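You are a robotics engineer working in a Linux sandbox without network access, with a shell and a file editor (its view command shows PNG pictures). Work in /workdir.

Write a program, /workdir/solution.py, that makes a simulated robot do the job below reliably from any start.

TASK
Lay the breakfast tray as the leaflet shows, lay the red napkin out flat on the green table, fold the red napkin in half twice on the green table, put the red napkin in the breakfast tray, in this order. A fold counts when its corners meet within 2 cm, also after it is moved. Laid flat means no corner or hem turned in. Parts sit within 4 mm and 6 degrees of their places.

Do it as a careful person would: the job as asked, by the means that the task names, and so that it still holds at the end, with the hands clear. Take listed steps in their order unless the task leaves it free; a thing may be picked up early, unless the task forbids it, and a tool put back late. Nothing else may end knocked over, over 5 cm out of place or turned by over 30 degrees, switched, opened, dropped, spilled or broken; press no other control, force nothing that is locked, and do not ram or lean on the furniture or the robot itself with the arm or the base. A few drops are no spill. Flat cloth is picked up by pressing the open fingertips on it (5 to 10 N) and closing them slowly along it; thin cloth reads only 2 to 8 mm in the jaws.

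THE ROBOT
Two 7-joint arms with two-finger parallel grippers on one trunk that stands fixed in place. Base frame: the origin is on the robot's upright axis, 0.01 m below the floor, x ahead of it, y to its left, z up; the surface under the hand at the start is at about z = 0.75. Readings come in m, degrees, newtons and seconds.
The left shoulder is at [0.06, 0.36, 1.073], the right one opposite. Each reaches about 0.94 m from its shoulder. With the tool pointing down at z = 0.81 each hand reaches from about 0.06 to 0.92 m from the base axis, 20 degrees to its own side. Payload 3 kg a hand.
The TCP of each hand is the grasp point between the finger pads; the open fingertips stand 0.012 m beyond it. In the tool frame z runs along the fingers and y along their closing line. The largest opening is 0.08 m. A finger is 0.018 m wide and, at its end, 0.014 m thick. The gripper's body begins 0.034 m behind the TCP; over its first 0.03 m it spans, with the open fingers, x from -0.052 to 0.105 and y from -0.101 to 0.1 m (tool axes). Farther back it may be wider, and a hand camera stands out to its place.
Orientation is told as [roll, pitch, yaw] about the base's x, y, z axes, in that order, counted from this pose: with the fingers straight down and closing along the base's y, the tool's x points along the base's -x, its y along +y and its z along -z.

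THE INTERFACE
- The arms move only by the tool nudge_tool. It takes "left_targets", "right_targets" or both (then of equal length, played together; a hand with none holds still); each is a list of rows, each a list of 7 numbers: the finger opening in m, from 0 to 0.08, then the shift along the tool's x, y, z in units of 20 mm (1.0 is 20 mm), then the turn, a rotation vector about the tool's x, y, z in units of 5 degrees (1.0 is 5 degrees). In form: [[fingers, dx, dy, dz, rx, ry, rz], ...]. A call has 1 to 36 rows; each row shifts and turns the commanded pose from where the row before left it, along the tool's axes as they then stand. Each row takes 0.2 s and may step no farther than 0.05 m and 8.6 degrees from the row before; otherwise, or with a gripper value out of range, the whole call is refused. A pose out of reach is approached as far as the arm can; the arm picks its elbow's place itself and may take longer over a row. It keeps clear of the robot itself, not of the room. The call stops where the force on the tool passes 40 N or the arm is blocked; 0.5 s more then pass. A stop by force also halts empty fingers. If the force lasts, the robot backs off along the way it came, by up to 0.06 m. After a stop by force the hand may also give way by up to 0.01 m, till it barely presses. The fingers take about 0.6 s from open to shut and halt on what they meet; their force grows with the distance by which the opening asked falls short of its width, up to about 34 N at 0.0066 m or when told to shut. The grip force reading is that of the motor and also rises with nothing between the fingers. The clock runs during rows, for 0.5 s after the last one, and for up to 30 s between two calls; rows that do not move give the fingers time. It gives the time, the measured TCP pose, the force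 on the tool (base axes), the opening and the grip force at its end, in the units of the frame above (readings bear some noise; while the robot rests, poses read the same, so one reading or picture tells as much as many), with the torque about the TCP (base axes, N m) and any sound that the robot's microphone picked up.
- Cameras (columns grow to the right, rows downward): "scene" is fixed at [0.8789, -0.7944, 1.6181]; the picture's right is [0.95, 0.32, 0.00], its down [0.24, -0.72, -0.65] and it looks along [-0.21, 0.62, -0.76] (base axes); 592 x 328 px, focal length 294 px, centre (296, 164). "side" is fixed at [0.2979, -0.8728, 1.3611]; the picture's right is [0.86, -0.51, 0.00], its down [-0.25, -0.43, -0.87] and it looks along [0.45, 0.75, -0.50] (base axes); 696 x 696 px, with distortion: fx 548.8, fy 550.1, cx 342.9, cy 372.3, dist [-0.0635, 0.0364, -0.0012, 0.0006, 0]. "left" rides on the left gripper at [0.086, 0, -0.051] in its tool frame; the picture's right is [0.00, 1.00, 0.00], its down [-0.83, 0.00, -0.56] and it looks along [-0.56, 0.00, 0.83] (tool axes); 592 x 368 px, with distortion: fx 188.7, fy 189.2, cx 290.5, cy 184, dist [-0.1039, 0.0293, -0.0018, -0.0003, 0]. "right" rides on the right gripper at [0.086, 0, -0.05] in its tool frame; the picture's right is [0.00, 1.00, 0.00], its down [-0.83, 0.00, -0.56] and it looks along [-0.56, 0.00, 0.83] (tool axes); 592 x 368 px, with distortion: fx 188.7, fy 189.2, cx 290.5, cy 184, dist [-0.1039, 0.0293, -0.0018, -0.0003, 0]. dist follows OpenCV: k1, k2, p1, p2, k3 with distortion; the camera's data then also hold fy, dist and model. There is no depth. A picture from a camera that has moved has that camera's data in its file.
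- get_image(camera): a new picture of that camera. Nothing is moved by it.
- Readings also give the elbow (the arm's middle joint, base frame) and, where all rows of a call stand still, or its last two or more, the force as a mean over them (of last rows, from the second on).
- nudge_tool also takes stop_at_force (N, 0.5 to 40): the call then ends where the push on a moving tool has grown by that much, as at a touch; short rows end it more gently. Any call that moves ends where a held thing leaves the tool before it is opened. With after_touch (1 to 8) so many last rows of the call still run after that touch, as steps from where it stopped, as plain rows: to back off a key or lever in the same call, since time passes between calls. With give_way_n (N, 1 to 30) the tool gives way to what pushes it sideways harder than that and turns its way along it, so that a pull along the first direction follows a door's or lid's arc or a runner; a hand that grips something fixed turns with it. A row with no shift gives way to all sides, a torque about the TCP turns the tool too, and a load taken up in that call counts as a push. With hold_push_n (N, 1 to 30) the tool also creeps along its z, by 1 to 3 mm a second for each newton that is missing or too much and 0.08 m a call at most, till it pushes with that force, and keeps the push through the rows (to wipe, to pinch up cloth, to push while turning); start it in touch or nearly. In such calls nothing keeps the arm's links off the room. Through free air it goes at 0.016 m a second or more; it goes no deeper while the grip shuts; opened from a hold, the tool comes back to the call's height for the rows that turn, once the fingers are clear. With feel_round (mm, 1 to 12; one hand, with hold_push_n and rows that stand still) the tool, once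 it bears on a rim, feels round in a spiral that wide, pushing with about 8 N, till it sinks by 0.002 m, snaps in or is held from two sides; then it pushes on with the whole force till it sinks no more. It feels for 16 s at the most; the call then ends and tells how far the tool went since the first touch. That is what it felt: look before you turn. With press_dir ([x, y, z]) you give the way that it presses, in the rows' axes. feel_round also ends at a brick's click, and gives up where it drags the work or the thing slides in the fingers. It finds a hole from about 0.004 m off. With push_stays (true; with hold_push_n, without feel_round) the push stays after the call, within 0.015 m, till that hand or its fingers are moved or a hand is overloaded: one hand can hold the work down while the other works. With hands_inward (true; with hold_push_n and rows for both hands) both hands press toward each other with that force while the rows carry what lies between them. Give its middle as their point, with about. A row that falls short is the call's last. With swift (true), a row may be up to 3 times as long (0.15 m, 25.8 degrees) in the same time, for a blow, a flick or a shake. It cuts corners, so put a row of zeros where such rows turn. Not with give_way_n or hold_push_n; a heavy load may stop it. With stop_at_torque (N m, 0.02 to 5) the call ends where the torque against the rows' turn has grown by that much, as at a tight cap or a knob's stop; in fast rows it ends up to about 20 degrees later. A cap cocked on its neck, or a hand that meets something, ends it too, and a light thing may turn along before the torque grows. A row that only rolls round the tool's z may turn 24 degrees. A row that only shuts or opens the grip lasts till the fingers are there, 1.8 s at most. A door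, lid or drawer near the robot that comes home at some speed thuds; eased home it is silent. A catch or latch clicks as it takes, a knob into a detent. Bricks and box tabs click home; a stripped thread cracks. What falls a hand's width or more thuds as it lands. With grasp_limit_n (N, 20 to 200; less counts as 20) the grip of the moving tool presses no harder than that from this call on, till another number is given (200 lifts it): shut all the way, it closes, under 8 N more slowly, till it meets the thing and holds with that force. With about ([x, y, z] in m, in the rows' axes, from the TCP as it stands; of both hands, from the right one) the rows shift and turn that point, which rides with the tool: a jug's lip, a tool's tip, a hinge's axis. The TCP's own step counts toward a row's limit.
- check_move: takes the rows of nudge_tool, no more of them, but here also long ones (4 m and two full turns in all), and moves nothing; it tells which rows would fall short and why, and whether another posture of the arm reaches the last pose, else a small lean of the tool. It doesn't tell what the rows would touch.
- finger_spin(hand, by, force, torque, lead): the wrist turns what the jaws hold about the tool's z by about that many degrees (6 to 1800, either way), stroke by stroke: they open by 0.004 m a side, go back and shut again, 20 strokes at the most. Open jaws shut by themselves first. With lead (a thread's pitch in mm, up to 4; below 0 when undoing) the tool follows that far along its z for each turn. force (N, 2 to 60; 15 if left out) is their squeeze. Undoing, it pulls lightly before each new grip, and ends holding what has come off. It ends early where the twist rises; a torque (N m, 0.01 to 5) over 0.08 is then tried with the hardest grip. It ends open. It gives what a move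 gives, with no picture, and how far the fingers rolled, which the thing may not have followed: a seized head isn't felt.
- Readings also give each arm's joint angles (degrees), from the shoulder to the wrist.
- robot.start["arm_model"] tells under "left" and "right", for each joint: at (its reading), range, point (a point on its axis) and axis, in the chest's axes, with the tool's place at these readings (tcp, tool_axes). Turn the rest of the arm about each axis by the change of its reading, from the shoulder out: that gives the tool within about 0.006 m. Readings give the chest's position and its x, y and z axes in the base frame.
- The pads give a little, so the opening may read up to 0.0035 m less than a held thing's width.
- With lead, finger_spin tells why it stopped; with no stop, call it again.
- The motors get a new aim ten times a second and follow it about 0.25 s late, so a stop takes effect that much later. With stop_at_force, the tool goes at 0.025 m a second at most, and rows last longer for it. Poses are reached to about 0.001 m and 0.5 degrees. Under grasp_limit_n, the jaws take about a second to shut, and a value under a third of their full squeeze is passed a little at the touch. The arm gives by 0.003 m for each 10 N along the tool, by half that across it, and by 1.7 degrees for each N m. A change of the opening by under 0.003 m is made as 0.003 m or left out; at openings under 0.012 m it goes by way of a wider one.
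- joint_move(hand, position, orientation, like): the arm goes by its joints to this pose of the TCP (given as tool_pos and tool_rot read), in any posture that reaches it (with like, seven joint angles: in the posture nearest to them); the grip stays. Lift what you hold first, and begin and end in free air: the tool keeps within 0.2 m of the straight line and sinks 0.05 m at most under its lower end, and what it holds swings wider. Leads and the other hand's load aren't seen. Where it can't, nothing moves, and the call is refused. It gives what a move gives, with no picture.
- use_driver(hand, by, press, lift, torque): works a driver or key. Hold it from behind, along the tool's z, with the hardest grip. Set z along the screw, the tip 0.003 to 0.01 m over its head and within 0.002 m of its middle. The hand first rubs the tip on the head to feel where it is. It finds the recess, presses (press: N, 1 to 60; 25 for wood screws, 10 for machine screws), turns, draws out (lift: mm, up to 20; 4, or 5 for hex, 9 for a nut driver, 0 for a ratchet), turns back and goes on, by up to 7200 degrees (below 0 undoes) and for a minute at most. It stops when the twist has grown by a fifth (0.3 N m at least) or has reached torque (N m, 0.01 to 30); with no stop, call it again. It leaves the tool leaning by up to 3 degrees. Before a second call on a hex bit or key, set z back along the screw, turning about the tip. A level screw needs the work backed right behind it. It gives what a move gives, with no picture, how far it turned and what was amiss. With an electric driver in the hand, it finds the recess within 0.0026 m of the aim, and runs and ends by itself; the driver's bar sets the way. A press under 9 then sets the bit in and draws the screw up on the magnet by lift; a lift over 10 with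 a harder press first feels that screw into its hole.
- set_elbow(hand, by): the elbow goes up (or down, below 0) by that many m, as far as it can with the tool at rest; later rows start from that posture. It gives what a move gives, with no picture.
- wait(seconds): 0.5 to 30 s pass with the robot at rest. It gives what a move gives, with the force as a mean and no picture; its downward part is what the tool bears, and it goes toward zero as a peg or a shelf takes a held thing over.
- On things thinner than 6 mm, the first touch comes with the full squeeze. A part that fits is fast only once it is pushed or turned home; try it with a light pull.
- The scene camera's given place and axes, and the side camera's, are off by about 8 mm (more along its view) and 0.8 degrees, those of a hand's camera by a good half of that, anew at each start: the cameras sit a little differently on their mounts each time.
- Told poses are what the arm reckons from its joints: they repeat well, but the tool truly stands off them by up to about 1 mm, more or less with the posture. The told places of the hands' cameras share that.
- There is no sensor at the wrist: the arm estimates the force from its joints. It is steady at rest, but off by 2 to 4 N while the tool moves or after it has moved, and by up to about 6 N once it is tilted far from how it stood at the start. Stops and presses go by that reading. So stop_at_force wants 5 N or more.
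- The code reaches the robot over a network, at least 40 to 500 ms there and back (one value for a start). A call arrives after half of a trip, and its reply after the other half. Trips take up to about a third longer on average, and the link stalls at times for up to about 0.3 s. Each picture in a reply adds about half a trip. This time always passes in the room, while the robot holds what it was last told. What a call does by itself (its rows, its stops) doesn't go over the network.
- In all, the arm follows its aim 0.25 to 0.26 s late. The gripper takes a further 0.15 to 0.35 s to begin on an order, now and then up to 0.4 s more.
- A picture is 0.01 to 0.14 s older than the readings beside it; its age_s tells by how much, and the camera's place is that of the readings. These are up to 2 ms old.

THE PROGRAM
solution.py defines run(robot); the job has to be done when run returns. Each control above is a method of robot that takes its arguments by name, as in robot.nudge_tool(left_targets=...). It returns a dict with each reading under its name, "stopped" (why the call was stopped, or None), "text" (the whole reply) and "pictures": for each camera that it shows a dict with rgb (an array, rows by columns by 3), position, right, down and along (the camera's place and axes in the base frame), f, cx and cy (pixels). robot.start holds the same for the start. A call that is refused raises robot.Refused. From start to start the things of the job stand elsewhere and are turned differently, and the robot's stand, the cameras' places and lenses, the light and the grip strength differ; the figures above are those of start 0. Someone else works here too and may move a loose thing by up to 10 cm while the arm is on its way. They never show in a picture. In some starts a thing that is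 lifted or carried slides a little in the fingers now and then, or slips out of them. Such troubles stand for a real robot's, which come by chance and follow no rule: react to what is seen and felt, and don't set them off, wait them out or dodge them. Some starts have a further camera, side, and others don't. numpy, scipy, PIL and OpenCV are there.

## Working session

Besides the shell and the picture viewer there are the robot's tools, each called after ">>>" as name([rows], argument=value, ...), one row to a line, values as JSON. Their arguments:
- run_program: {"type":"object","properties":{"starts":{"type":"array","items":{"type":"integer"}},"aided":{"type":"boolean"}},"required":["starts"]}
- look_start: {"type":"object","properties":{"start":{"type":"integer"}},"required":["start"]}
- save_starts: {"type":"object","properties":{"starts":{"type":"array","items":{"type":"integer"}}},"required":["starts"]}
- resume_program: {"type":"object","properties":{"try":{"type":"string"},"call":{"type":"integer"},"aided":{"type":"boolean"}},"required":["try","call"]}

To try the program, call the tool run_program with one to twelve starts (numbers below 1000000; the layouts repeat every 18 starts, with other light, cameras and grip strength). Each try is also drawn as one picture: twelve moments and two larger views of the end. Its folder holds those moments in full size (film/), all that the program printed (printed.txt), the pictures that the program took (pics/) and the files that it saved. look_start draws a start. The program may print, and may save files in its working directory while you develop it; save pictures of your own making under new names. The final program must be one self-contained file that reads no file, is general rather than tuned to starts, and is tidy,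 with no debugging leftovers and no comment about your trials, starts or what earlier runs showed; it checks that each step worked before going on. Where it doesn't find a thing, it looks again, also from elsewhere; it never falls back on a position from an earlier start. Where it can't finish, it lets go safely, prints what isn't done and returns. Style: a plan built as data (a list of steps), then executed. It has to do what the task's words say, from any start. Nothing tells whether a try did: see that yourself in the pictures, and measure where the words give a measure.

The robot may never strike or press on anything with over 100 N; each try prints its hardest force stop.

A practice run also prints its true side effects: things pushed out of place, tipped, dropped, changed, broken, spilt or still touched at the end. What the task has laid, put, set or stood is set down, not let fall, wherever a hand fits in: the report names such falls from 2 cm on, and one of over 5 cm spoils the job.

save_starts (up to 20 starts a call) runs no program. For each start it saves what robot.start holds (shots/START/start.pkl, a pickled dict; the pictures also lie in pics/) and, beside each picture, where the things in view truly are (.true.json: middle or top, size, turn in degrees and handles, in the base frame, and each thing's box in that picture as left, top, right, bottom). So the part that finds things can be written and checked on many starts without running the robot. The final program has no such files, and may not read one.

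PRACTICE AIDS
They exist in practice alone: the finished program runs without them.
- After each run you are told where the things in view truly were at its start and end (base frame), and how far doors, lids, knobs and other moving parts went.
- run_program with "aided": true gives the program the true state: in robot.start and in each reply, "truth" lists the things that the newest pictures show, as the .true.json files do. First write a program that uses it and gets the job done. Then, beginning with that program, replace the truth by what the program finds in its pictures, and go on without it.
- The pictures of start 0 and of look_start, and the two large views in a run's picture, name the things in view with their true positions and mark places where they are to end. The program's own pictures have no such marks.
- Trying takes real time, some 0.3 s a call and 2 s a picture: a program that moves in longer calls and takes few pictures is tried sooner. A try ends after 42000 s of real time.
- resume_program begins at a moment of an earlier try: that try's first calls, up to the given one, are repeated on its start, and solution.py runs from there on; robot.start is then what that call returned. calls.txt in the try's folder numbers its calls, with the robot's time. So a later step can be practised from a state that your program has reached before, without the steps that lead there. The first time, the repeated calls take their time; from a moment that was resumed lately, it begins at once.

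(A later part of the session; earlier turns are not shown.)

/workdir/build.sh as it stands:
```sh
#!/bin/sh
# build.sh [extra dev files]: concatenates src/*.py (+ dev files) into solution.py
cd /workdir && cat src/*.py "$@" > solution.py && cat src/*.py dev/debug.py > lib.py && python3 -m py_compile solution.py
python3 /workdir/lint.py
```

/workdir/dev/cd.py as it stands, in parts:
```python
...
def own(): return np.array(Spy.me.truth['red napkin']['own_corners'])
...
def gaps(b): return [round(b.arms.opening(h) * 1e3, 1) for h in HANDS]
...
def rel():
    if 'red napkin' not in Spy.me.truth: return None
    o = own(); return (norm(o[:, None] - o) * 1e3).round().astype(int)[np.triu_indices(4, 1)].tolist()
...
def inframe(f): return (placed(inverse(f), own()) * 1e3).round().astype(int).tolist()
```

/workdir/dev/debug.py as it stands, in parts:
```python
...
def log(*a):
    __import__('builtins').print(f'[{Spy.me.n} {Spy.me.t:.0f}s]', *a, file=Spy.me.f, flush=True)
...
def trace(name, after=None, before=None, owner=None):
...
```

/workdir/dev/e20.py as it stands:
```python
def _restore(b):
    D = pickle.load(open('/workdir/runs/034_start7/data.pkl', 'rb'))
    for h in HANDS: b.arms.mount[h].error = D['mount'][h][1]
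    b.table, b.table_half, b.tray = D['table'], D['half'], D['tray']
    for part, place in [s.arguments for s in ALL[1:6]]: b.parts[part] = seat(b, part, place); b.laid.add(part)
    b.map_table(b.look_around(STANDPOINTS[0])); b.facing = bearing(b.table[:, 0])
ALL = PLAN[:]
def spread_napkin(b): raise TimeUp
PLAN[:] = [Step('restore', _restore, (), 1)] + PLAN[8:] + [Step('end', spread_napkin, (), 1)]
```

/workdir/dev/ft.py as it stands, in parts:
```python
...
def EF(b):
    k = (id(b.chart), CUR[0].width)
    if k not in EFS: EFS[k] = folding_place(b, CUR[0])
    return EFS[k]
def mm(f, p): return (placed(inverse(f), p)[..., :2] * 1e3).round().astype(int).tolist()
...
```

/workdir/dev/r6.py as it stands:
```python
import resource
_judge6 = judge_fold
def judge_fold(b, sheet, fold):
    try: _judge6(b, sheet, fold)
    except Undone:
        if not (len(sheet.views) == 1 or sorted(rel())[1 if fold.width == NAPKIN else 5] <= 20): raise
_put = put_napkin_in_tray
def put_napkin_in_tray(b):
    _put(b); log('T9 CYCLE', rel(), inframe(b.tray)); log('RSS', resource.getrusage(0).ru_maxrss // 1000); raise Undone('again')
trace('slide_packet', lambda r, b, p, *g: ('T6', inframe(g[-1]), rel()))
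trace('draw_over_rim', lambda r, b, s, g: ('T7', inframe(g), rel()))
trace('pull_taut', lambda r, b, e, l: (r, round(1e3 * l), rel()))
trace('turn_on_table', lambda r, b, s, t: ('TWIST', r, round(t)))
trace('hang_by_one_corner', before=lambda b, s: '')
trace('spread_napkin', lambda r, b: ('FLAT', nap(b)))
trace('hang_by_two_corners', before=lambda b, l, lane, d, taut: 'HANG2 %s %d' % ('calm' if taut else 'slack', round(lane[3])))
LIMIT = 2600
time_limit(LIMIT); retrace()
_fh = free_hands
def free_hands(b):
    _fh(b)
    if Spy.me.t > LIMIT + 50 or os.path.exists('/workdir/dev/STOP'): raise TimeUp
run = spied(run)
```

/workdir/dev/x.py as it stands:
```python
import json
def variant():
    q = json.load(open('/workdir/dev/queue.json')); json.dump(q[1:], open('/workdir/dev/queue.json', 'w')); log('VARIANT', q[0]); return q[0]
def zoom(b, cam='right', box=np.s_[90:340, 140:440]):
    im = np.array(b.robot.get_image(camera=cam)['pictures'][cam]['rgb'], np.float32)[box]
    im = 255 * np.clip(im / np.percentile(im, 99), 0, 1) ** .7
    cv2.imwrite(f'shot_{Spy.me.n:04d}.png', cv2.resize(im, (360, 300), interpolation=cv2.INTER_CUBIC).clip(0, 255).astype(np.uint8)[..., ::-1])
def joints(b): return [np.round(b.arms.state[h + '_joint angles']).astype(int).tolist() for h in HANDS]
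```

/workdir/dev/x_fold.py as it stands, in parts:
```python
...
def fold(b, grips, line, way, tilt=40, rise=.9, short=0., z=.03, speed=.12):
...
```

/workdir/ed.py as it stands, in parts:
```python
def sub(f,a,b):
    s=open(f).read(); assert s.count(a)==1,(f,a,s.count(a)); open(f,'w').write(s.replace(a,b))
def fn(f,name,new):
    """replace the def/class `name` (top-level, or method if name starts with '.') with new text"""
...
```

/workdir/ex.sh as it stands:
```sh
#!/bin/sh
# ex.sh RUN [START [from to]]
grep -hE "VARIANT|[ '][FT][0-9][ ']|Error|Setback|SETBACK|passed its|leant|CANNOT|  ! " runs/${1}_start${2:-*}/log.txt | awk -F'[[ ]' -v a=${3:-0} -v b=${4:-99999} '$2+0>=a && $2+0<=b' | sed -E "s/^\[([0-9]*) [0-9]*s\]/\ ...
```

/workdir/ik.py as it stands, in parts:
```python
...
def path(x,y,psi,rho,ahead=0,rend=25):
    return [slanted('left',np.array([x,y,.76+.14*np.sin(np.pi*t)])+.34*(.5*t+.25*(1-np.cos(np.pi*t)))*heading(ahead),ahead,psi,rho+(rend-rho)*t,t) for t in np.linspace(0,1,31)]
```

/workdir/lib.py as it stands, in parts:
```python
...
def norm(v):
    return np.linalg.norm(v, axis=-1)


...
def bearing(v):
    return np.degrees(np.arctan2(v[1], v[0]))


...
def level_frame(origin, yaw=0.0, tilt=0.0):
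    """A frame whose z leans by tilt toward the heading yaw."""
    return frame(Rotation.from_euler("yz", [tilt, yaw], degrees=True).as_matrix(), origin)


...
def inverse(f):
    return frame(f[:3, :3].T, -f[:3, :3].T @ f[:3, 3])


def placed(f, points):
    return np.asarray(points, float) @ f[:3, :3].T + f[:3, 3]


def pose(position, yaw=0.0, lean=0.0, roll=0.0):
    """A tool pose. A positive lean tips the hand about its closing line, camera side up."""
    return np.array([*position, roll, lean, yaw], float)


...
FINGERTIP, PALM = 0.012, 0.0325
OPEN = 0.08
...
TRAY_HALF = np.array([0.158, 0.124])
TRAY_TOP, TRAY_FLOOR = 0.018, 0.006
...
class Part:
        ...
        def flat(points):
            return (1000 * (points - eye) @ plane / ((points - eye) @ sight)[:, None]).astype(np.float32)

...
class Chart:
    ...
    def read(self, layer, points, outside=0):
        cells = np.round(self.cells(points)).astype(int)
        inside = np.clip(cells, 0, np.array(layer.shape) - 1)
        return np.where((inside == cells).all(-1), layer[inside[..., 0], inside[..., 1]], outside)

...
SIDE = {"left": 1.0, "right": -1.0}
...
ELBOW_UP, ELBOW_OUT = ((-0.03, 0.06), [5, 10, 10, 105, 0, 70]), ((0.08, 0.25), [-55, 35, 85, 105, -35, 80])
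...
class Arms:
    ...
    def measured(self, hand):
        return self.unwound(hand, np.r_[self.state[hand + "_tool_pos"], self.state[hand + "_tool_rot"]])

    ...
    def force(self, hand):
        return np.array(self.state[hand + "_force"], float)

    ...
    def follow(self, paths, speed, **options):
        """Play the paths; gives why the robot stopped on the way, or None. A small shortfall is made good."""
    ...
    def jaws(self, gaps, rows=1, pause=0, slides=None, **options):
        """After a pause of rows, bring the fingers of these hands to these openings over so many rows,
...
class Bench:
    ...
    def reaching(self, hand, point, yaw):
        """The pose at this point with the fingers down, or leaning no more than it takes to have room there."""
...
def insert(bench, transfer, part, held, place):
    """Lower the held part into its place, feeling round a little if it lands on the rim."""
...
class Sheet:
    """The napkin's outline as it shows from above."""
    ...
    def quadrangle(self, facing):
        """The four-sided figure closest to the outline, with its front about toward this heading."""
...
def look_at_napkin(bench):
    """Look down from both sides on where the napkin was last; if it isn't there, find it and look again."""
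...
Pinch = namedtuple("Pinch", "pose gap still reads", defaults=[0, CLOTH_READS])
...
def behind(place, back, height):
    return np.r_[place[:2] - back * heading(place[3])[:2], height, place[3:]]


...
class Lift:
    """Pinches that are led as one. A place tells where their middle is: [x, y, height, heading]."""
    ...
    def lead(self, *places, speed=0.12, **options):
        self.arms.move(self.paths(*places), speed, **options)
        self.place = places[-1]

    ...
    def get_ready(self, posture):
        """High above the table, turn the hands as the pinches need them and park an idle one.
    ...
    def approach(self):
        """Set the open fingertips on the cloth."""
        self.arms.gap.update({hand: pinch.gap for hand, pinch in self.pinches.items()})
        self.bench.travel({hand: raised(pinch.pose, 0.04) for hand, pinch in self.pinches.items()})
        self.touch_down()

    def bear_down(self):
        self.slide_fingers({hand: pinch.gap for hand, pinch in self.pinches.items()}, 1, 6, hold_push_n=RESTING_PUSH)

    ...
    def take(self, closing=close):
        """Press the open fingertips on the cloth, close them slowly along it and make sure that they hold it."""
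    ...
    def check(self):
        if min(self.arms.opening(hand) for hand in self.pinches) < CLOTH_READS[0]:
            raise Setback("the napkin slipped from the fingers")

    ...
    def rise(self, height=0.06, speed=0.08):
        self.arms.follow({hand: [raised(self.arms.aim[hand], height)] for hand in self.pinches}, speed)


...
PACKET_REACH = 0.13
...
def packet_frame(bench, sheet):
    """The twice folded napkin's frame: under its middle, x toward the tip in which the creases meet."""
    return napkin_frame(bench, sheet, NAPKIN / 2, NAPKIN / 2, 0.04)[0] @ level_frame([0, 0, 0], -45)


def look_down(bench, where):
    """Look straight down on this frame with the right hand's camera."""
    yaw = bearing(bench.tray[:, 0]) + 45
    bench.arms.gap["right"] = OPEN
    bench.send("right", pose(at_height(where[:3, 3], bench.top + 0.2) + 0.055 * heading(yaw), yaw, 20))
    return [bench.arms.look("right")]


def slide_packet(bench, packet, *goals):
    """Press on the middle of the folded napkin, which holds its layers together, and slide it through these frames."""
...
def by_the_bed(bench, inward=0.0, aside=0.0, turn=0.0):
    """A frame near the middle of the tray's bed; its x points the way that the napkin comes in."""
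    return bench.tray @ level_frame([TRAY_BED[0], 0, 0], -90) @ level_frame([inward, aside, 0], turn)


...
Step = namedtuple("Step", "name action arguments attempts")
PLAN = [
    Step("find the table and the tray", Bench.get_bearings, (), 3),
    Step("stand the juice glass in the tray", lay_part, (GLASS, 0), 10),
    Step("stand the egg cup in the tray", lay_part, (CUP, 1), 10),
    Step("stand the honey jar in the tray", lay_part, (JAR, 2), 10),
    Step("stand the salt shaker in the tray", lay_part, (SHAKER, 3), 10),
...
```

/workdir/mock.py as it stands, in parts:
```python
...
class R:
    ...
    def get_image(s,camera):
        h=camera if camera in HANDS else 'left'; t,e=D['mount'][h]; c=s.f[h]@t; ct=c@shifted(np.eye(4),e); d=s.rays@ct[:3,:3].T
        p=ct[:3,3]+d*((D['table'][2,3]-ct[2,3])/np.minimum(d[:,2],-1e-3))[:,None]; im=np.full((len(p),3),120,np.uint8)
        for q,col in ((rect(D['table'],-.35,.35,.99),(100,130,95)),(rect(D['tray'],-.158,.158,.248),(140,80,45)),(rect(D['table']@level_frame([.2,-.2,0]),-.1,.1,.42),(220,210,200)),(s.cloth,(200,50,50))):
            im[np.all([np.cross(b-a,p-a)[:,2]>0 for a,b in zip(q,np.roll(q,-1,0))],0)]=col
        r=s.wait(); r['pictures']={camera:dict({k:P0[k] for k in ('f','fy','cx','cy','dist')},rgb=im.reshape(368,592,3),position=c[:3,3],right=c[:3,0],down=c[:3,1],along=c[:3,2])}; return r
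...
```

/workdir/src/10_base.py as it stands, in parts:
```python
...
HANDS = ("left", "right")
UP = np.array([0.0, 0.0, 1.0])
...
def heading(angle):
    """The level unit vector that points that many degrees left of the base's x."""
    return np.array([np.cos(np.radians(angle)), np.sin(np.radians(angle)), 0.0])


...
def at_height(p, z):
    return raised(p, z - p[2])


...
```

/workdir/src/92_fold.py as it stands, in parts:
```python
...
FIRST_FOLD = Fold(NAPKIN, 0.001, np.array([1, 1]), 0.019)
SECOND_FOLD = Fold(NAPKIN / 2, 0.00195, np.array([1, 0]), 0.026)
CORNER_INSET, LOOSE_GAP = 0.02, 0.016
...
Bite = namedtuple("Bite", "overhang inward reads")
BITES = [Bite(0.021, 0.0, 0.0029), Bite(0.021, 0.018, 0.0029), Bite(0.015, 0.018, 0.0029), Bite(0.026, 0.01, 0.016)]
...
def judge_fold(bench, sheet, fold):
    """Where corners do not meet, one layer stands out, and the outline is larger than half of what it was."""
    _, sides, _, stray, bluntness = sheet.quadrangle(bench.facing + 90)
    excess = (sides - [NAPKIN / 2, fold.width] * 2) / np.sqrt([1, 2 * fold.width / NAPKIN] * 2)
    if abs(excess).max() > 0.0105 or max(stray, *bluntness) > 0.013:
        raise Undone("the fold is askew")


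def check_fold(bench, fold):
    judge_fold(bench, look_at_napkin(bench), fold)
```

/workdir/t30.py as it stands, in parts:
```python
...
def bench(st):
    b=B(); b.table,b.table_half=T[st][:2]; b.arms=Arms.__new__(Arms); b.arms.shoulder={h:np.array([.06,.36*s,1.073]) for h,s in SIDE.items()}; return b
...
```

```bash
cd /workdir && cat > /tmp/e.py <<'E'
import sys; sys.path.insert(0,'/workdir')
from ed import *
F='src/92_fold.py'
sub(F,"np.array([1, 0]), 0.026)","np.array([1, 0]), 0.021)")
fn(F,'check_fold','''def smooth_corners(bench, sheet, fold):
    """Stroke the loose corners outward, just clear of the cloth, and press them flat.

    Gives how much thicker they feel than the cloth farther in: a corner that is turned in adds a layer.
    """
    def stroke(*stations):
        arms.follow({hand: [p + np.r_[ahead * outward[hand] + above * UP, 0, 0, 0] for ahead, above in stations]
                     for hand, p in pressed.items()}, 0.04)

    arms, corners = bench.arms, dict(zip(HANDS[:sum(fold.loose)], sheet.quadrangle(bench.facing + 90).corners[::3]))
    outward = {hand: heading(bench.facing + 90 + 45 * SIDE[hand]) for hand in corners}
    starts = {hand: at_height(corner - 0.075 * outward[hand], bench.top + FINGERTIP) for hand, corner in corners.items()}
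    press = Lift(bench, {hand: Pinch(bench.reaching(hand, start, bench.facing + 90 - 90 * SIDE[hand]), 0.0)
                         for hand, start in starts.items()}, 0)
    press.get_ready(ELBOW_OUT)
    press.approach()
    press.bear_down()
    pressed = {hand: arms.measured(hand) for hand in corners}
    stroke((0, 0.003), (0.08, 0.003), (0.08, 0.015), (0.054, 0.015), (0.054, 0.002))
    press.bear_down()
    thicker = [arms.measured(hand)[2] - p[2] for hand, p in pressed.items()]
    press.rise()
    return thicker


def check_fold(bench, fold):
    smooth_corners(bench, look_at_napkin(bench), fold)
    judge_fold(bench, look_at_napkin(bench), fold)
''')
E
python /tmp/e.py; cat >> dev/ft.py <<'E'
def _smoothed(r, b, s, f): b.robot.get_image(camera='left'); return 'T8', np.round(np.array(r) * 1e3, 1).tolist(), inframe(EF(b)), rel(), [b.arms.force(h).round().tolist() for h in HANDS]
trace('smooth_corners', _smoothed)
E
cat > dev/e25.py <<'E'
def pair(b, off=0): pass
E
./build.sh dev/debug.py dev/cd.py dev/x.py dev/ft.py dev/e25.py dev/r6.py dev/e20.py; grep -n "def heading" -A3 src/10_base.py; grep -n "^HANDS" src/*
```

```text
long lines 4
45:def heading(angle):
46-    """The level unit vector that points that many degrees left of the base's x."""
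47-    return np.array([np.cos(np.radians(angle)), np.sin(np.radians(angle)), 0.0])
48-
src/10_base.py:19:HANDS = ("left", "right")
```

>>> resume_program(try="034_start7", call=305, aided=true)

```text
start 7: the program ran to its end; ended at 925 s after 164 calls; force stops 1, the hardest at 40 N; side effects: none; picture: runs/147_start7/film.png
truly, at the start (base frame, m): blue juice glass middle [0.682, 0.247, 0.79], turned -34.0 degrees; white egg cup middle [0.599, 0.129, 0.775], turned 44.0 degrees; small honey jar middle [0.743, 0.006, 0.772], turned -94.0 degrees; salt shaker middle [0.455, 0.145, 0.781], turned -88.0 degrees; white egg middle [0.517, 0.248, 0.768], turned 46.0 degrees; red napkin middle [0.606, -0.141, 0.769], its own corners [[0.62, -0.041, 0.756], [0.515, -0.115, 0.753], [0.532, -0.257, 0.749], [0.705, -0.144, 0.749]], 31% lying open; green table top [0.658, -0.129, 0.749], turned -88.0 degrees; breakfast tray top [0.488, -0.461, 0.755], turned -88.0 degrees; egg rest middle [0.391, 0.27, 0.756], turned -88.0 degrees; breakfast tray middle [0.522, -0.46, 0.758], turned -88.0 degrees
truly, at the end (base frame, m): blue juice glass middle [0.638, -0.375, 0.796], turned -35.0 degrees; white egg cup middle [0.641, -0.434, 0.781], turned -61.0 degrees; small honey jar middle [0.644, -0.491, 0.778], turned -49.0 degrees; salt shaker middle [0.646, -0.544, 0.787], turned -43.0 degrees; white egg middle [0.641, -0.434, 0.819], turned -148.0 degrees; red napkin middle [0.488, -0.461, 0.758], its own corners [[0.397, -0.378, 0.756], [0.397, -0.38, 0.76], [0.397, -0.382, 0.76], [0.39, -0.373, 0.755]], 26% lying open; green table top [0.658, -0.129, 0.749], turned -88.0 degrees; breakfast tray top [0.488, -0.462, 0.755], turned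 -88.0 degrees; breakfast tray middle [0.522, -0.46, 0.758], turned -88.0 degrees; breakfast tray leaflet middle [0.874, -0.341, 0.881], turned -84.0 degrees; egg rest middle [0.391, 0.27, 0.756], turned -88.0 degrees
```

```bash
cd /workdir; ./ex.sh 147 7 | grep -v T0 | head -50
```

```text
28 T1 [[[-22 162] [-22 -162]] [[337 192] [345 -175]]] [[-23 -175 -4] [-12 180 -12] [339 191 0] [345 -178 0]] [355 515 368 352 506 370] [0.302 -0.005 0.749])
28 T1 lean [20 19] (0.021 0.0 0.0029))
36 T2 4 r41 [[-17 -176 16] [-16 171 17] [339 191 0] [345 -178 0]] [79.8 80.0] 
39 T2 7 r26 [[1 -173 36] [-1 164 40] [339 191 0] [345 -178 0]] [1.8 1.8] ([[9 0 19] [16 0 12]] [[32 12 15 159 -78 36 38] [24 12 19 159 -86 34 38]])
43 T3 [[328 -168 28] [318 173 33] [347 186 0] [349 -177 1]] [1.8 1.8] [[337 190] [347 -174]] [[9 0 18] [17 0 12]] [[17 38 5 110 -31 44 -42] [15 42 10 103 -34 48 -43]]
45 T4 [[344 -173 10] [350 176 2] [348 187 0] [348 -178 0]] [349 360 12 11 354 365])
58 T8 [-1.5 0.2] [[406 -224 6] [376 139 2] [373 147 0] [410 -228 0]] [365 373 8 9 368 377] [[2.0 4.0 -2.0] [1.0 0.0 -2.0]])
61 T5 CHECK 1 True [186 374 185 377] 3 [5 3 2 3] [[375 147] [190 125] [227 -247] [410 -228]] [365 373 8 9 368 377]
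97 T1 [[[-22 73] [-20 -72]] [[351 94] [357 -89]]] [[345 91 3] [-13 94 1] [-18 94 -9] [349 96 0]] [358 363 7 11 361 366] [0.302 -0.005 0.749])
97 T1 lean [1 1] (0.021 0.0 0.0029))
105 T2 4 r39 [[345 91 3] [-11 92 15] [-18 91 18] [349 96 0]] [79.8 79.8] 
108 T2 7 r25 [[345 91 3] [3 89 33] [1 88 36] [349 96 0]] [2.1 2.1] ([[16 0 16] [-160 0 19]] [[-23 41 67 154 -108 54 47] [-31 48 70 156 -113 59 41]])
112 T3 [[345 91 4] [329 92 23] [329 91 27] [350 96 0]] [2.1 2.1] [[351 94] [357 -89]] [[15 1 16] [-162 -5 19]] [[-26 66 59 101 -69 58 -25] [-24 71 63 96 -73 63 -28]]
114 T4 [[346 92 1] [348 95 2] [350 95 5] [350 97 0]] [4 6 6 4 3 5])
125 T8 [-0.1] [[388 135 1] [390 139 2] [391 141 4] [391 140 0]] [5 7 6 3 2 4] [[2.0 3.0 1.0] [1.0 -0.0 -2.0]])
128 T5 CHECK 2 True [187 189 186 186] 1 [2 4 4 4] [[392 139] [205 132] [216 -57] [403 -46]] [5 7 6 3 2 4]
140 T6 [[-128 3 1] [-131 3 2] [-134 2 4] [-134 2 0]] [3 7 6 4 4 4])
152 T7 [[-126 0 29] [-123 -2 32] [-122 -4 33] [-135 -1 15]] [5 7 17 2 21 22])
160 T6 [[-123 1 7] [-122 -1 11] [-120 -2 11] [-132 0 6]] [4 6 9 2 11 12])
162 T5 CHECK 2 True [185 182 178 192] 3 [3 1 3 6] [[73 -371] [80 -555] [262 -551] [265 -373]] [4 6 9 2 11 12]
162 T9 CYCLE [4 6 9 2 11 12] [[-120 87 7] [-121 85 11] [-121 83 11] [-127 93 6]]
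```

```bash
cd /workdir && cat > /tmp/e.py <<'E'
import sys; sys.path.insert(0,'/workdir')
from ed import *
F='src/92_fold.py'
sub(F,"""    stroke((0, 0.003), (0.08, 0.003),""","""    press.rise(0.01)
    arms.aim.update({hand: arms.measured(hand) for hand in corners})
    stroke((0.015, 0.004), (0.08, 0.004),""")
E
python /tmp/e.py; cat > dev/e25.py <<'E'
def pair(b, off=0): pass
_bd = Lift.bear_down
def _bd2(l):
    _bd(l); log('T8 bear', [(round((l.arms.measured(h)[2] - l.bench.top - FINGERTIP) * 1e3, 1), l.arms.force(h).round().tolist()) for h in l.pinches])
Lift.bear_down = _bd2
_ri = Lift.rise
def _ri2(l, *a):
    _ri(l, *a)
    if a == (0.01,): log('T8 rise', [round((l.arms.measured(h)[2] - l.bench.top - FINGERTIP) * 1e3, 1) for h in l.pinches])
Lift.rise = _ri2
BITES[0] = Bite(.017, 0.0, .0029)
E
./build.sh dev/debug.py dev/cd.py dev/x.py dev/ft.py dev/e25.py dev/r6.py dev/e20.py; grep -c "passed its" runs/147_start7/log.txt
```

```text
long lines 4
0
```

>>> resume_program(try="034_start7", call=305, aided=true)

```text
start 7: the program ran to its end; ended at 921 s after 165 calls; force stops 0; side effects: none; picture: runs/148_start7/film.png
truly, at the start (base frame, m): blue juice glass middle [0.682, 0.247, 0.79], turned -34.0 degrees; white egg cup middle [0.599, 0.129, 0.775], turned 44.0 degrees; small honey jar middle [0.743, 0.006, 0.772], turned -94.0 degrees; salt shaker middle [0.455, 0.145, 0.781], turned -88.0 degrees; white egg middle [0.517, 0.248, 0.768], turned 46.0 degrees; red napkin middle [0.606, -0.141, 0.769], its own corners [[0.62, -0.041, 0.756], [0.515, -0.115, 0.753], [0.532, -0.257, 0.749], [0.705, -0.144, 0.749]], 31% lying open; green table top [0.658, -0.129, 0.749], turned -88.0 degrees; breakfast tray top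 [0.488, -0.461, 0.755], turned -88.0 degrees; egg rest middle [0.391, 0.27, 0.756], turned -88.0 degrees; breakfast tray middle [0.522, -0.46, 0.758], turned -88.0 degrees
truly, at the end (base frame, m): blue juice glass middle [0.638, -0.375, 0.796], turned -35.0 degrees; white egg cup middle [0.641, -0.434, 0.781], turned -61.0 degrees; small honey jar middle [0.644, -0.491, 0.778], turned -49.0 degrees; salt shaker middle [0.646, -0.544, 0.787], turned -43.0 degrees; white egg middle [0.641, -0.434, 0.819], turned -148.0 degrees; red napkin middle [0.486, -0.464, 0.759], its own corners [[0.397, -0.378, 0.76], [0.399, -0.384, 0.762], [0.394, -0.386, 0.762], [0.386, -0.371, 0.755]], 25% lying open; green table top [0.658, -0.129, 0.749], turned -88.0 degrees; breakfast tray top [0.488, -0.461, 0.755], turned -88.0 degrees; breakfast tray middle [0.522, -0.46, 0.758], turned -88.0 degrees; breakfast tray leaflet middle [0.874, -0.341, 0.881], turned -84.0 degrees; egg rest middle [0.391, 0.27, 0.756], turned -88.0 degrees
```

```bash
cd /workdir; ./ex.sh 148 7 | grep -v T0 | head -50
```

```text
23 T8 bear [(np.float64(1.3) [1.0 3.0 7.0]) (np.float64(1.6) [0.0 -1.0 4.0])]
28 T1 [[[-17 164] [-19 -160]] [[342 193] [349 -173]]] [[-20 -171 3] [-12 181 -10] [344 193 0] [348 -176 0]] [352 515 368 357 508 369] [0.302 -0.005 0.749])
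28 T1 lean [19 19] (0.017 0.0 0.0029))
36 T2 4 r41 [[-15 -173 13] [-15 177 20] [344 193 0] [348 -176 0]] [79.8 80.0] 
39 T2 7 r26 [[4 -174 31] [0 166 37] [344 193 0] [348 -176 0]] [1.8 1.8] ([[8 0 16] [16 0 5]] [[30 12 17 159 -78 35 38] [25 12 18 160 -86 34 38]])
43 T3 [[332 -168 23] [323 176 28] [345 193 0] [357 -175 0]] [1.8 1.8] [[342 191] [351 -173]] [[8 0 16] [16 0 6]] [[16 39 6 109 -31 44 -42] [15 42 9 102 -33 48 -44]]
45 T4 [[350 -167 11] [340 184 2] [345 193 0] [357 -176 0]] [352 361 16 10 360 369])
54 T8 bear [(np.float64(1.9) [0.0 2.0 4.0]) (np.float64(2.2) [0.0 -1.0 5.0])]
55 T8 rise [np.float64(9.6) np.float64(9.3)]
57 T8 bear [(np.float64(2.3) [0.0 3.0 5.0]) (np.float64(2.2) [-0.0 -2.0 5.0])]
59 T8 [0.4 0.0] [[350 -167 7] [340 183 2] [345 193 0] [357 -177 0]] [351 361 14 11 360 370] [[3.0 3.0 0.0] [0.0 1.0 -3.0]])
62 T5 CHECK 1 True [184 377 184 364] 2 [1 3 3 1] [[343 191] [159 190] [173 -187] [356 -173]] [351 361 14 11 360 370]
71 T8 bear [(np.float64(2.1) [-0.0 5.0 5.0]) (np.float64(1.9) [-0.0 -1.0 5.0])]
81 T8 bear [(np.float64(1.9) [1.0 3.0 5.0]) (np.float64(1.9) [-0.0 -0.0 5.0])]
93 T8 bear [(np.float64(2.0) [-2.0 4.0 6.0]) (np.float64(1.9) [-1.0 -2.0 5.0])]
98 T1 [[[-20 75] [-18 -73]] [[348 104] [361 -78]]] [[343 99 7] [-10 89 2] [-19 96 -6] [351 106 0]] [353 362 13 14 361 370] [0.302 -0.005 0.749])
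98 T1 lean [1 2] (0.017 0.0 0.0029))
106 T2 4 r39 [[343 99 7] [-8 87 11] [-17 95 15] [351 106 0]] [80.0 79.8] 
109 T2 7 r25 [[343 99 7] [5 86 29] [2 92 35] [351 106 0]] [2.1 2.1] ([[12 0 8] [-159 0 14]] [[-24 42 68 154 -107 55 46] [-31 49 71 156 -112 60 40]])
113 T3 [[346 99 2] [328 98 20] [327 104 27] [352 108 0]] [2.1 2.1] [[348 104] [361 -78]] [[12 1 8] [-157 -11 13]] [[-27 66 60 103 -70 58 -24] [-22 72 63 94 -73 64 -28]]
115 T4 [[346 99 1] [345 99 3] [346 107 10] [352 108 0]] [2 12 11 11 12 12])
122 T8 bear [(np.float64(2.8) [1.0 4.0 5.0])]
123 T8 rise [np.float64(10.8)]
125 T8 bear [(np.float64(3.7) [0.0 4.0 5.0])]
127 T8 [0.9] [[346 100 1] [345 101 2] [346 108 8] [352 108 0]] [2 11 10 9 10 10] [[2.0 5.0 1.0] [0.0 2.0 -1.0]])
130 T5 CHECK 2 True [185 186 186 184] 2 [1 4 2 5] [[348 106] [164 95] [180 -91] [366 -77]] [2 11 10 9 10 10]
139 T8 bear [(np.float64(3.0) [2.0 -1.0 6.0])]
141 T6 [[-123 4 1] [-124 3 2] [-130 -1 8] [-134 3 0]] [2 11 11 9 10 10])
147 T8 bear [(np.float64(0.4) [-0.0 -1.0 5.0])]
153 T7 [[-118 -2 29] [-114 -5 27] [-116 -11 29] [-133 -5 21]] [5 9 17 7 20 19])
159 T8 bear [(np.float64(8.9) [1.0 -1.0 6.0])]
161 T6 [[-123 1 11] [-117 -3 13] [-120 -7 13] [-136 -2 6]] [7 9 14 5 20 18])
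163 T5 CHECK 2 False [186 188 183 195] 2 [ 2  0  2 10] [[69 -370] [76 -556] [264 -557] [264 -373]] [7 9 14 5 20 18]
163 T9 CYCLE [7 9 14 5 20 18] [[-126 87 11] [-125 81 13] [-130 79 13] [-137 95 6]]
```

```bash
cd /workdir && grep -n -i "stop" runs/147_start7/calls.txt | grep -v "stop_at" | head -5; cat > t36.py <<'E'
"""t36.py try...: last right-hand picture, contrast raised"""
import sys,glob,numpy as np,cv2
ims=[]
for d in sys.argv[1:]:
    f=sorted(glob.glob('runs/'+d+'/pics/*_right.png'),key=lambda s:int(s.split('/')[-1].split('_')[0]))
    for g in f[-2:]:
        im=cv2.imread(g)[20:300,140:450].astype(np.float32); r=im[...,2]; m=(r>1.8*im[...,1]); md=np.median(r[m])
        im[m]=np.clip((r[m]/md-1)*500+140,0,255)[:,None]
        ims.append(cv2.resize(im.astype(np.uint8),None,fx=1.25,fy=1.25,interpolation=cv2.INTER_CUBIC))
cv2.imwrite('pics/a.png',np.vstack([np.hstack(ims[i:i+4]) for i in range(0,len(ims),4)]))
E
python t36.py 148_start7 147_start7 146_start117 146_start125 146_start110 146_start115
```

```text
(no output)
```

View /workdir/pics/a.png

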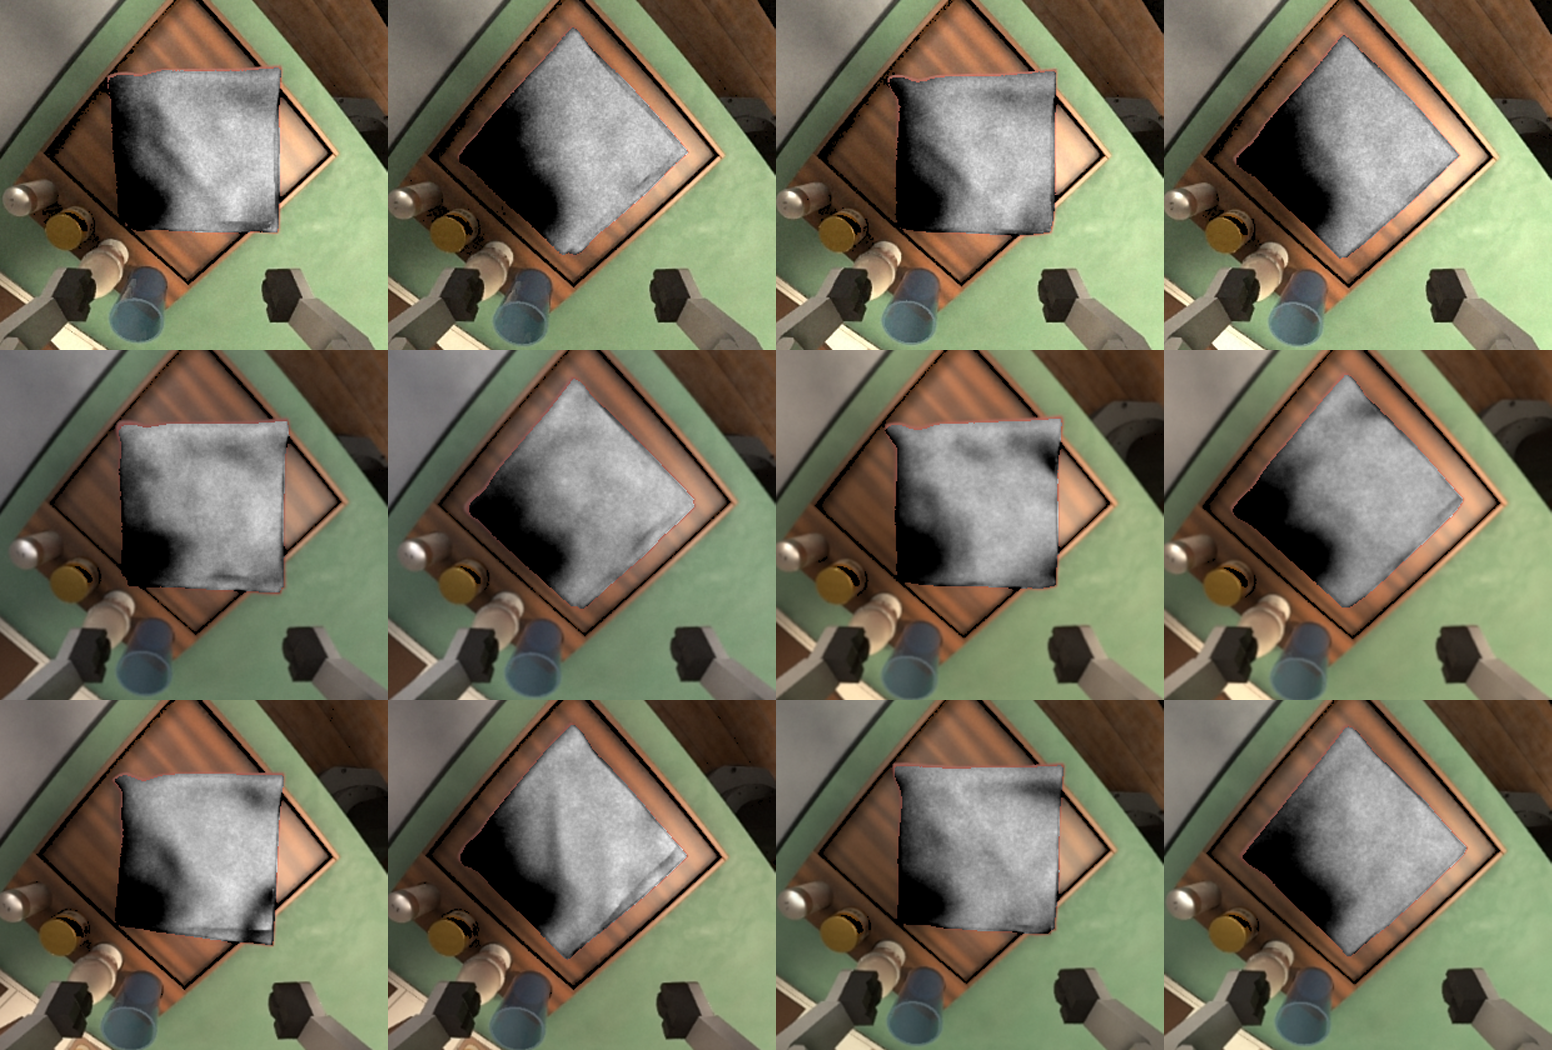

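```bash
cd /workdir
tail -32 runs/148_start7/calls.txt | cut -c1-150; head -5 runs/147_start7/printed.txt
```

```text
439 852.2 s nudge_tool
440 852.3 s get_image
441 854.1 s nudge_tool
442 857.5 s nudge_tool
443 859.6 s nudge_tool
444 861.6 s nudge_tool
445 868.4 s nudge_tool
446 869.8 s nudge_tool
447 872.6 s nudge_tool
448 872.8 s get_image
449 875.2 s nudge_tool
450 877.5 s nudge_tool
451 879.5 s nudge_tool
452 881.5 s nudge_tool
453 882.4 s nudge_tool
454 888.4 s nudge_tool
455 889.5 s nudge_tool
456 896.7 s nudge_tool
457 899.1 s nudge_tool
458 900.6 s nudge_tool
459 903.4 s nudge_tool
460 903.5 s get_image
461 905.5 s nudge_tool
462 907.5 s nudge_tool
463 909.9 s nudge_tool
464 912.0 s nudge_tool
465 913.8 s nudge_tool
466 915.2 s nudge_tool
467 918.1 s nudge_tool
468 918.2 s get_image
469 920.4 s wait
470 921.2 s nudge_tool
```

```bash
cd /workdir && cat > dev/e26.py <<'E'
V = {}
def shear(f):
    o = placed(inverse(f), own()) * 1e3
    return (o[[0, 1, 2]] - o[3]).round().astype(int).tolist(), o[3].round().astype(int).tolist()
def draw_over_rim(bench, sheet, entered):
    L = lambda s: log('T7', s, shear(entered), gaps(bench)[1])
    TL = V.get('tip', .021)
    way = bearing(entered[:, 0])
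    edge = placed(inverse(entered), sheet.edge)
    along = edge[:, 0].max() - TL
    across = edge[edge[:, 0] > along - 0.01, 1]
    site = at_height(placed(entered, [along, (across.min() + across.max()) / 2, 0]), bench.top + FINGERTIP)
    lift = Lift(bench, {"right": Pinch(pose(site, way + 180), OPEN)}, way)
    lift.get_ready(ELBOW_OUT); L('before')
    lift.take(Lift.nip); L('nipped'); zoom(bench, 'right', np.s_[150:330, 185:401])
    end = np.r_[placed(entered, [PACKET_REACH - TL - 0.005, 0, 0])[:2], TRAY_FLOOR + 0.022, way]
    left = norm((end - lift.place)[:2]); H = V.get('high', .065)
    for p in (behind(lift.place, 0, 0.04), behind(end, 0.8 * left, H), behind(end, 0.62 * left, H), behind(end, 0.45 * left, H), behind(end, 0.15 * left, H - .02), end):
        lift.lead(p, speed=0.05); L('led')
    zoom(bench, 'right', np.s_[150:330, 185:401])
    lift.check()
    bench.arms.jaws({"right": OPEN}, 4); L('open'); zoom(bench, 'right', np.s_[150:330, 185:401])
    lift.rise()
def _test(b):
    V.update(variant())
    waiting = by_the_bed(b, -TRAY_HALF[1] - 0.04 - PACKET_REACH, -0.01); b.facing = bearing(waiting[:, 0]) + 45
    draw_over_rim(b, Sheet(b, look_down(b, waiting)), by_the_bed(b, -0.01, -0.01))
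    sheet = Sheet(b, look_down(b, by_the_bed(b)), TRAY_FLOOR)
    packet = packet_frame(b, sheet); goal = by_the_bed(b, turn=45); turn = bearing((goal @ inverse(packet))[:, 0])
    slide_packet(b, packet, packet @ level_frame([0, 0, 0], 0.7 * turn), goal); log('T9', shear(goal), rel())
PLAN[:] = [PLAN[0], Step('t', _test, (), 1), PLAN[-1]]
Lift.bear_down = _bd
E
echo '[{}, {"tip":0.013}]' > dev/queue.json
./build.sh dev/debug.py dev/cd.py dev/x.py dev/ft.py dev/e25.py dev/r6.py dev/e20.py dev/e26.py
```

```text
long lines 4
```

>>> resume_program(try="148_start7", call=446, aided=true)

```text
start 7: the program ran to its end; ended at 932 s after 37 calls; force stops 0; side effects: none; picture: runs/149_start7/film.png
truly, at the start (base frame, m): blue juice glass middle [0.682, 0.247, 0.79], turned -34.0 degrees; white egg cup middle [0.599, 0.129, 0.775], turned 44.0 degrees; small honey jar middle [0.743, 0.006, 0.772], turned -94.0 degrees; salt shaker middle [0.455, 0.145, 0.781], turned -88.0 degrees; white egg middle [0.517, 0.248, 0.768], turned 46.0 degrees; red napkin middle [0.606, -0.141, 0.769], its own corners [[0.62, -0.041, 0.756], [0.515, -0.115, 0.753], [0.532, -0.257, 0.749], [0.705, -0.144, 0.749]], 31% lying open; green table top [0.658, -0.129, 0.749], turned -88.0 degrees; breakfast tray top [0.488, -0.461, 0.755], turned -88.0 degrees; egg rest middle [0.391, 0.27, 0.756], turned -88.0 degrees; breakfast tray middle [0.522, -0.46, 0.758], turned -88.0 degrees
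truly, at the end (base frame, m): blue juice glass middle [0.638, -0.375, 0.796], turned -35.0 degrees; white egg cup middle [0.641, -0.434, 0.781], turned -61.0 degrees; small honey jar middle [0.644, -0.491, 0.778], turned -49.0 degrees; salt shaker middle [0.646, -0.544, 0.787], turned -43.0 degrees; white egg middle [0.641, -0.434, 0.819], turned -148.0 degrees; red napkin middle [0.485, -0.464, 0.759], its own corners [[0.397, -0.379, 0.76], [0.399, -0.383, 0.761], [0.394, -0.385, 0.762], [0.386, -0.372, 0.755]], 26% lying open; green table top [0.658, -0.129, 0.749], turned -88.0 degrees; breakfast tray top [0.488, -0.462, 0.755], turned -88.0 degrees; breakfast tray middle [0.522, -0.46, 0.758], turned -88.0 degrees; egg rest middle [0.391, 0.27, 0.756], turned -88.0 degrees; breakfast tray leaflet middle [0.874, -0.341, 0.881], turned -84.0 degrees
```

```bash
cd /workdir; ./ex.sh 149 7 | head -50
```

```text
9 VARIANT {}
12 T7 before ([[11 1 1] [10 0 2] [4 -4 8]] [-418 8 0]) 80.0
18 T7 nipped ([[10 1 1] [10 0 2] [6 -6 6]] [-409 5 0]) 2.8
20 T7 led ([[10 1 2] [10 0 2] [6 -5 5]] [-404 5 0]) 2.8
21 T7 led ([[10 2 2] [10 1 3] [6 -4 7]] [-333 4 0]) 2.8
22 T7 led ([[10 2 2] [10 1 3] [6 -4 7]] [-283 -1 0]) 2.8
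23 T7 led ([[10 1 3] [14 0 4] [11 -5 6]] [-245 -1 0]) 2.8
24 T7 led ([[7 3 6] [12 2 10] [9 -3 18]] [-165 -5 0]) 2.8
25 T7 led ([[15 3 10] [19 1 8] [17 -4 10]] [-133 -4 19]) 2.8
27 T7 open ([[16 3 8] [19 1 7] [18 -4 8]] [-133 -4 21]) 79.8
37 T6 [[-123 -1 11] [-119 -2 12] [-121 -7 13] [-136 -3 6]] [5 7 14 5 18 17])
37 T9 ([[13 2 5] [17 1 6] [15 -4 7]] [-136 -3 6]) [5 7 14 5 18 17]
```

```bash
cd /workdir && python - <<'E'
s=open('dev/e26.py').read()
s=s.replace("for p in (behind(lift.place, 0, 0.04), behind(end, 0.8 * left, H), behind(end, 0.62 * left, H), behind(end, 0.45 * left, H), behind(end, 0.15 * left, H - .02), end):","for p in [behind(end, k * left, h) for k, h in V['path']] + [end]:")
s=s.replace("speed=0.05); L","speed=V.get('v', .05)); L")
open('dev/e26.py','w').write(s)
import json
json.dump([{"path":[[1,.06],[.8,.15],[.45,.15],[.25,.11],[.1,.06]]},{"path":[[1,.06],[1,.2],[.8,.25],[.6,.23],[.35,.16],[.12,.07]]},{"path":[[1,.04],[.8,.05],[.6,.05],[.45,.035],[.15,.03]]}],open('dev/queue.json','w'))
E
./build.sh dev/debug.py dev/cd.py dev/x.py dev/ft.py dev/e25.py dev/r6.py dev/e20.py dev/e26.py; grep -n "^TRAY" src/*
```

```text
long lines 4
src/20_shapes.py:26:TRAY_HALF = np.array([0.158, 0.124])
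src/20_shapes.py:27:TRAY_TOP, TRAY_FLOOR = 0.018, 0.006
src/20_shapes.py:28:TRAY_BED, TRAY_BED_HALF = np.array([-0.034, 0.0, TRAY_FLOOR]), 0.118
```

>>> resume_program(try="148_start7", call=446, aided=true)

```text
start 7: the program ran to its end; ended at 931 s after 38 calls; force stops 0; side effects: none; picture: runs/150_start7/film.png
truly, at the start (base frame, m): blue juice glass middle [0.682, 0.247, 0.79], turned -34.0 degrees; white egg cup middle [0.599, 0.129, 0.775], turned 44.0 degrees; small honey jar middle [0.743, 0.006, 0.772], turned -94.0 degrees; salt shaker middle [0.455, 0.145, 0.781], turned -88.0 degrees; white egg middle [0.517, 0.248, 0.768], turned 46.0 degrees; red napkin middle [0.606, -0.141, 0.769], its own corners [[0.62, -0.041, 0.756], [0.515, -0.115, 0.753], [0.532, -0.257, 0.749], [0.705, -0.144, 0.749]], 31% lying open; green table top [0.658, -0.129, 0.749], turned -88.0 degrees; breakfast tray top [0.488, -0.461, 0.755], turned -88.0 degrees; egg rest middle [0.391, 0.27, 0.756], turned -88.0 degrees; breakfast tray middle [0.522, -0.46, 0.758], turned -88.0 degrees
truly, at the end (base frame, m): blue juice glass middle [0.638, -0.375, 0.796], turned -35.0 degrees; white egg cup middle [0.641, -0.434, 0.781], turned -61.0 degrees; small honey jar middle [0.644, -0.491, 0.778], turned -49.0 degrees; salt shaker middle [0.646, -0.544, 0.787], turned -43.0 degrees; white egg middle [0.641, -0.434, 0.819], turned -148.0 degrees; red napkin middle [0.486, -0.464, 0.759], its own corners [[0.396, -0.377, 0.76], [0.4, -0.382, 0.761], [0.394, -0.388, 0.762], [0.385, -0.373, 0.755]], 25% lying open; green table top [0.658, -0.129, 0.749], turned -88.0 degrees; breakfast tray top [0.488, -0.462, 0.755], turned -88.0 degrees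; breakfast tray middle [0.522, -0.46, 0.758], turned -88.0 degrees; egg rest middle [0.391, 0.27, 0.756], turned -88.0 degrees; breakfast tray leaflet middle [0.874, -0.341, 0.881], turned -84.0 degrees
```

>>> resume_program(try="148_start7", call=446, aided=true)

```text
start 7: the program ran to its end; ended at 935 s after 39 calls; force stops 0; side effects: none; picture: runs/151_start7/film.png
truly, at the start (base frame, m): blue juice glass middle [0.682, 0.247, 0.79], turned -34.0 degrees; white egg cup middle [0.599, 0.129, 0.775], turned 44.0 degrees; small honey jar middle [0.743, 0.006, 0.772], turned -94.0 degrees; salt shaker middle [0.455, 0.145, 0.781], turned -88.0 degrees; white egg middle [0.517, 0.248, 0.768], turned 46.0 degrees; red napkin middle [0.606, -0.141, 0.769], its own corners [[0.62, -0.041, 0.756], [0.515, -0.115, 0.753], [0.532, -0.257, 0.749], [0.705, -0.144, 0.749]], 31% lying open; green table top [0.658, -0.129, 0.749], turned -88.0 degrees; breakfast tray top [0.488, -0.461, 0.755], turned -88.0 degrees; egg rest middle [0.391, 0.27, 0.756], turned -88.0 degrees; breakfast tray middle [0.522, -0.46, 0.758], turned -88.0 degrees
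truly, at the end (base frame, m): blue juice glass middle [0.638, -0.375, 0.796], turned -35.0 degrees; white egg cup middle [0.641, -0.434, 0.781], turned -61.0 degrees; small honey jar middle [0.644, -0.491, 0.778], turned -49.0 degrees; salt shaker middle [0.646, -0.544, 0.787], turned -43.0 degrees; white egg middle [0.641, -0.434, 0.819], turned -148.0 degrees; red napkin middle [0.492, -0.464, 0.763], its own corners [[0.405, -0.377, 0.755], [0.407, -0.381, 0.756], [0.393, -0.399, 0.758], [0.402, -0.388, 0.755]], 23% lying open; green table top [0.658, -0.129, 0.749], turned -88.0 degrees; breakfast tray top [0.488, -0.461, 0.755], turned -88.0 degrees; breakfast tray middle [0.522, -0.46, 0.758], turned -88.0 degrees; egg rest middle [0.391, 0.27, 0.756], turned -88.0 degrees; breakfast tray leaflet middle [0.874, -0.341, 0.881], turned -84.0 degrees
```

>>> resume_program(try="148_start7", call=446, aided=true)

```text
start 7: the program ran to its end; ended at 926 s after 38 calls; force stops 0; side effects: none; picture: runs/152_start7/film.png
truly, at the start (base frame, m): blue juice glass middle [0.682, 0.247, 0.79], turned -34.0 degrees; white egg cup middle [0.599, 0.129, 0.775], turned 44.0 degrees; small honey jar middle [0.743, 0.006, 0.772], turned -94.0 degrees; salt shaker middle [0.455, 0.145, 0.781], turned -88.0 degrees; white egg middle [0.517, 0.248, 0.768], turned 46.0 degrees; red napkin middle [0.606, -0.141, 0.769], its own corners [[0.62, -0.041, 0.756], [0.515, -0.115, 0.753], [0.532, -0.257, 0.749], [0.705, -0.144, 0.749]], 31% lying open; green table top [0.658, -0.129, 0.749], turned -88.0 degrees; breakfast tray top [0.488, -0.461, 0.755], turned -88.0 degrees; egg rest middle [0.391, 0.27, 0.756], turned -88.0 degrees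; breakfast tray middle [0.522, -0.46, 0.758], turned -88.0 degrees
truly, at the end (base frame, m): blue juice glass middle [0.638, -0.375, 0.796], turned -35.0 degrees; white egg cup middle [0.641, -0.434, 0.781], turned -61.0 degrees; small honey jar middle [0.644, -0.491, 0.778], turned -49.0 degrees; salt shaker middle [0.646, -0.544, 0.787], turned -43.0 degrees; white egg middle [0.641, -0.434, 0.819], turned -148.0 degrees; red napkin middle [0.485, -0.464, 0.759], its own corners [[0.398, -0.377, 0.76], [0.399, -0.382, 0.762], [0.395, -0.384, 0.762], [0.387, -0.371, 0.755]], 26% lying open; green table top [0.658, -0.129, 0.749], turned -88.0 degrees; breakfast tray top [0.488, -0.461, 0.755], turned -88.0 degrees; breakfast tray middle [0.522, -0.46, 0.758], turned -88.0 degrees; egg rest middle [0.391, 0.27, 0.756], turned -88.0 degrees; breakfast tray leaflet middle [0.874, -0.341, 0.881], turned -84.0 degrees
```

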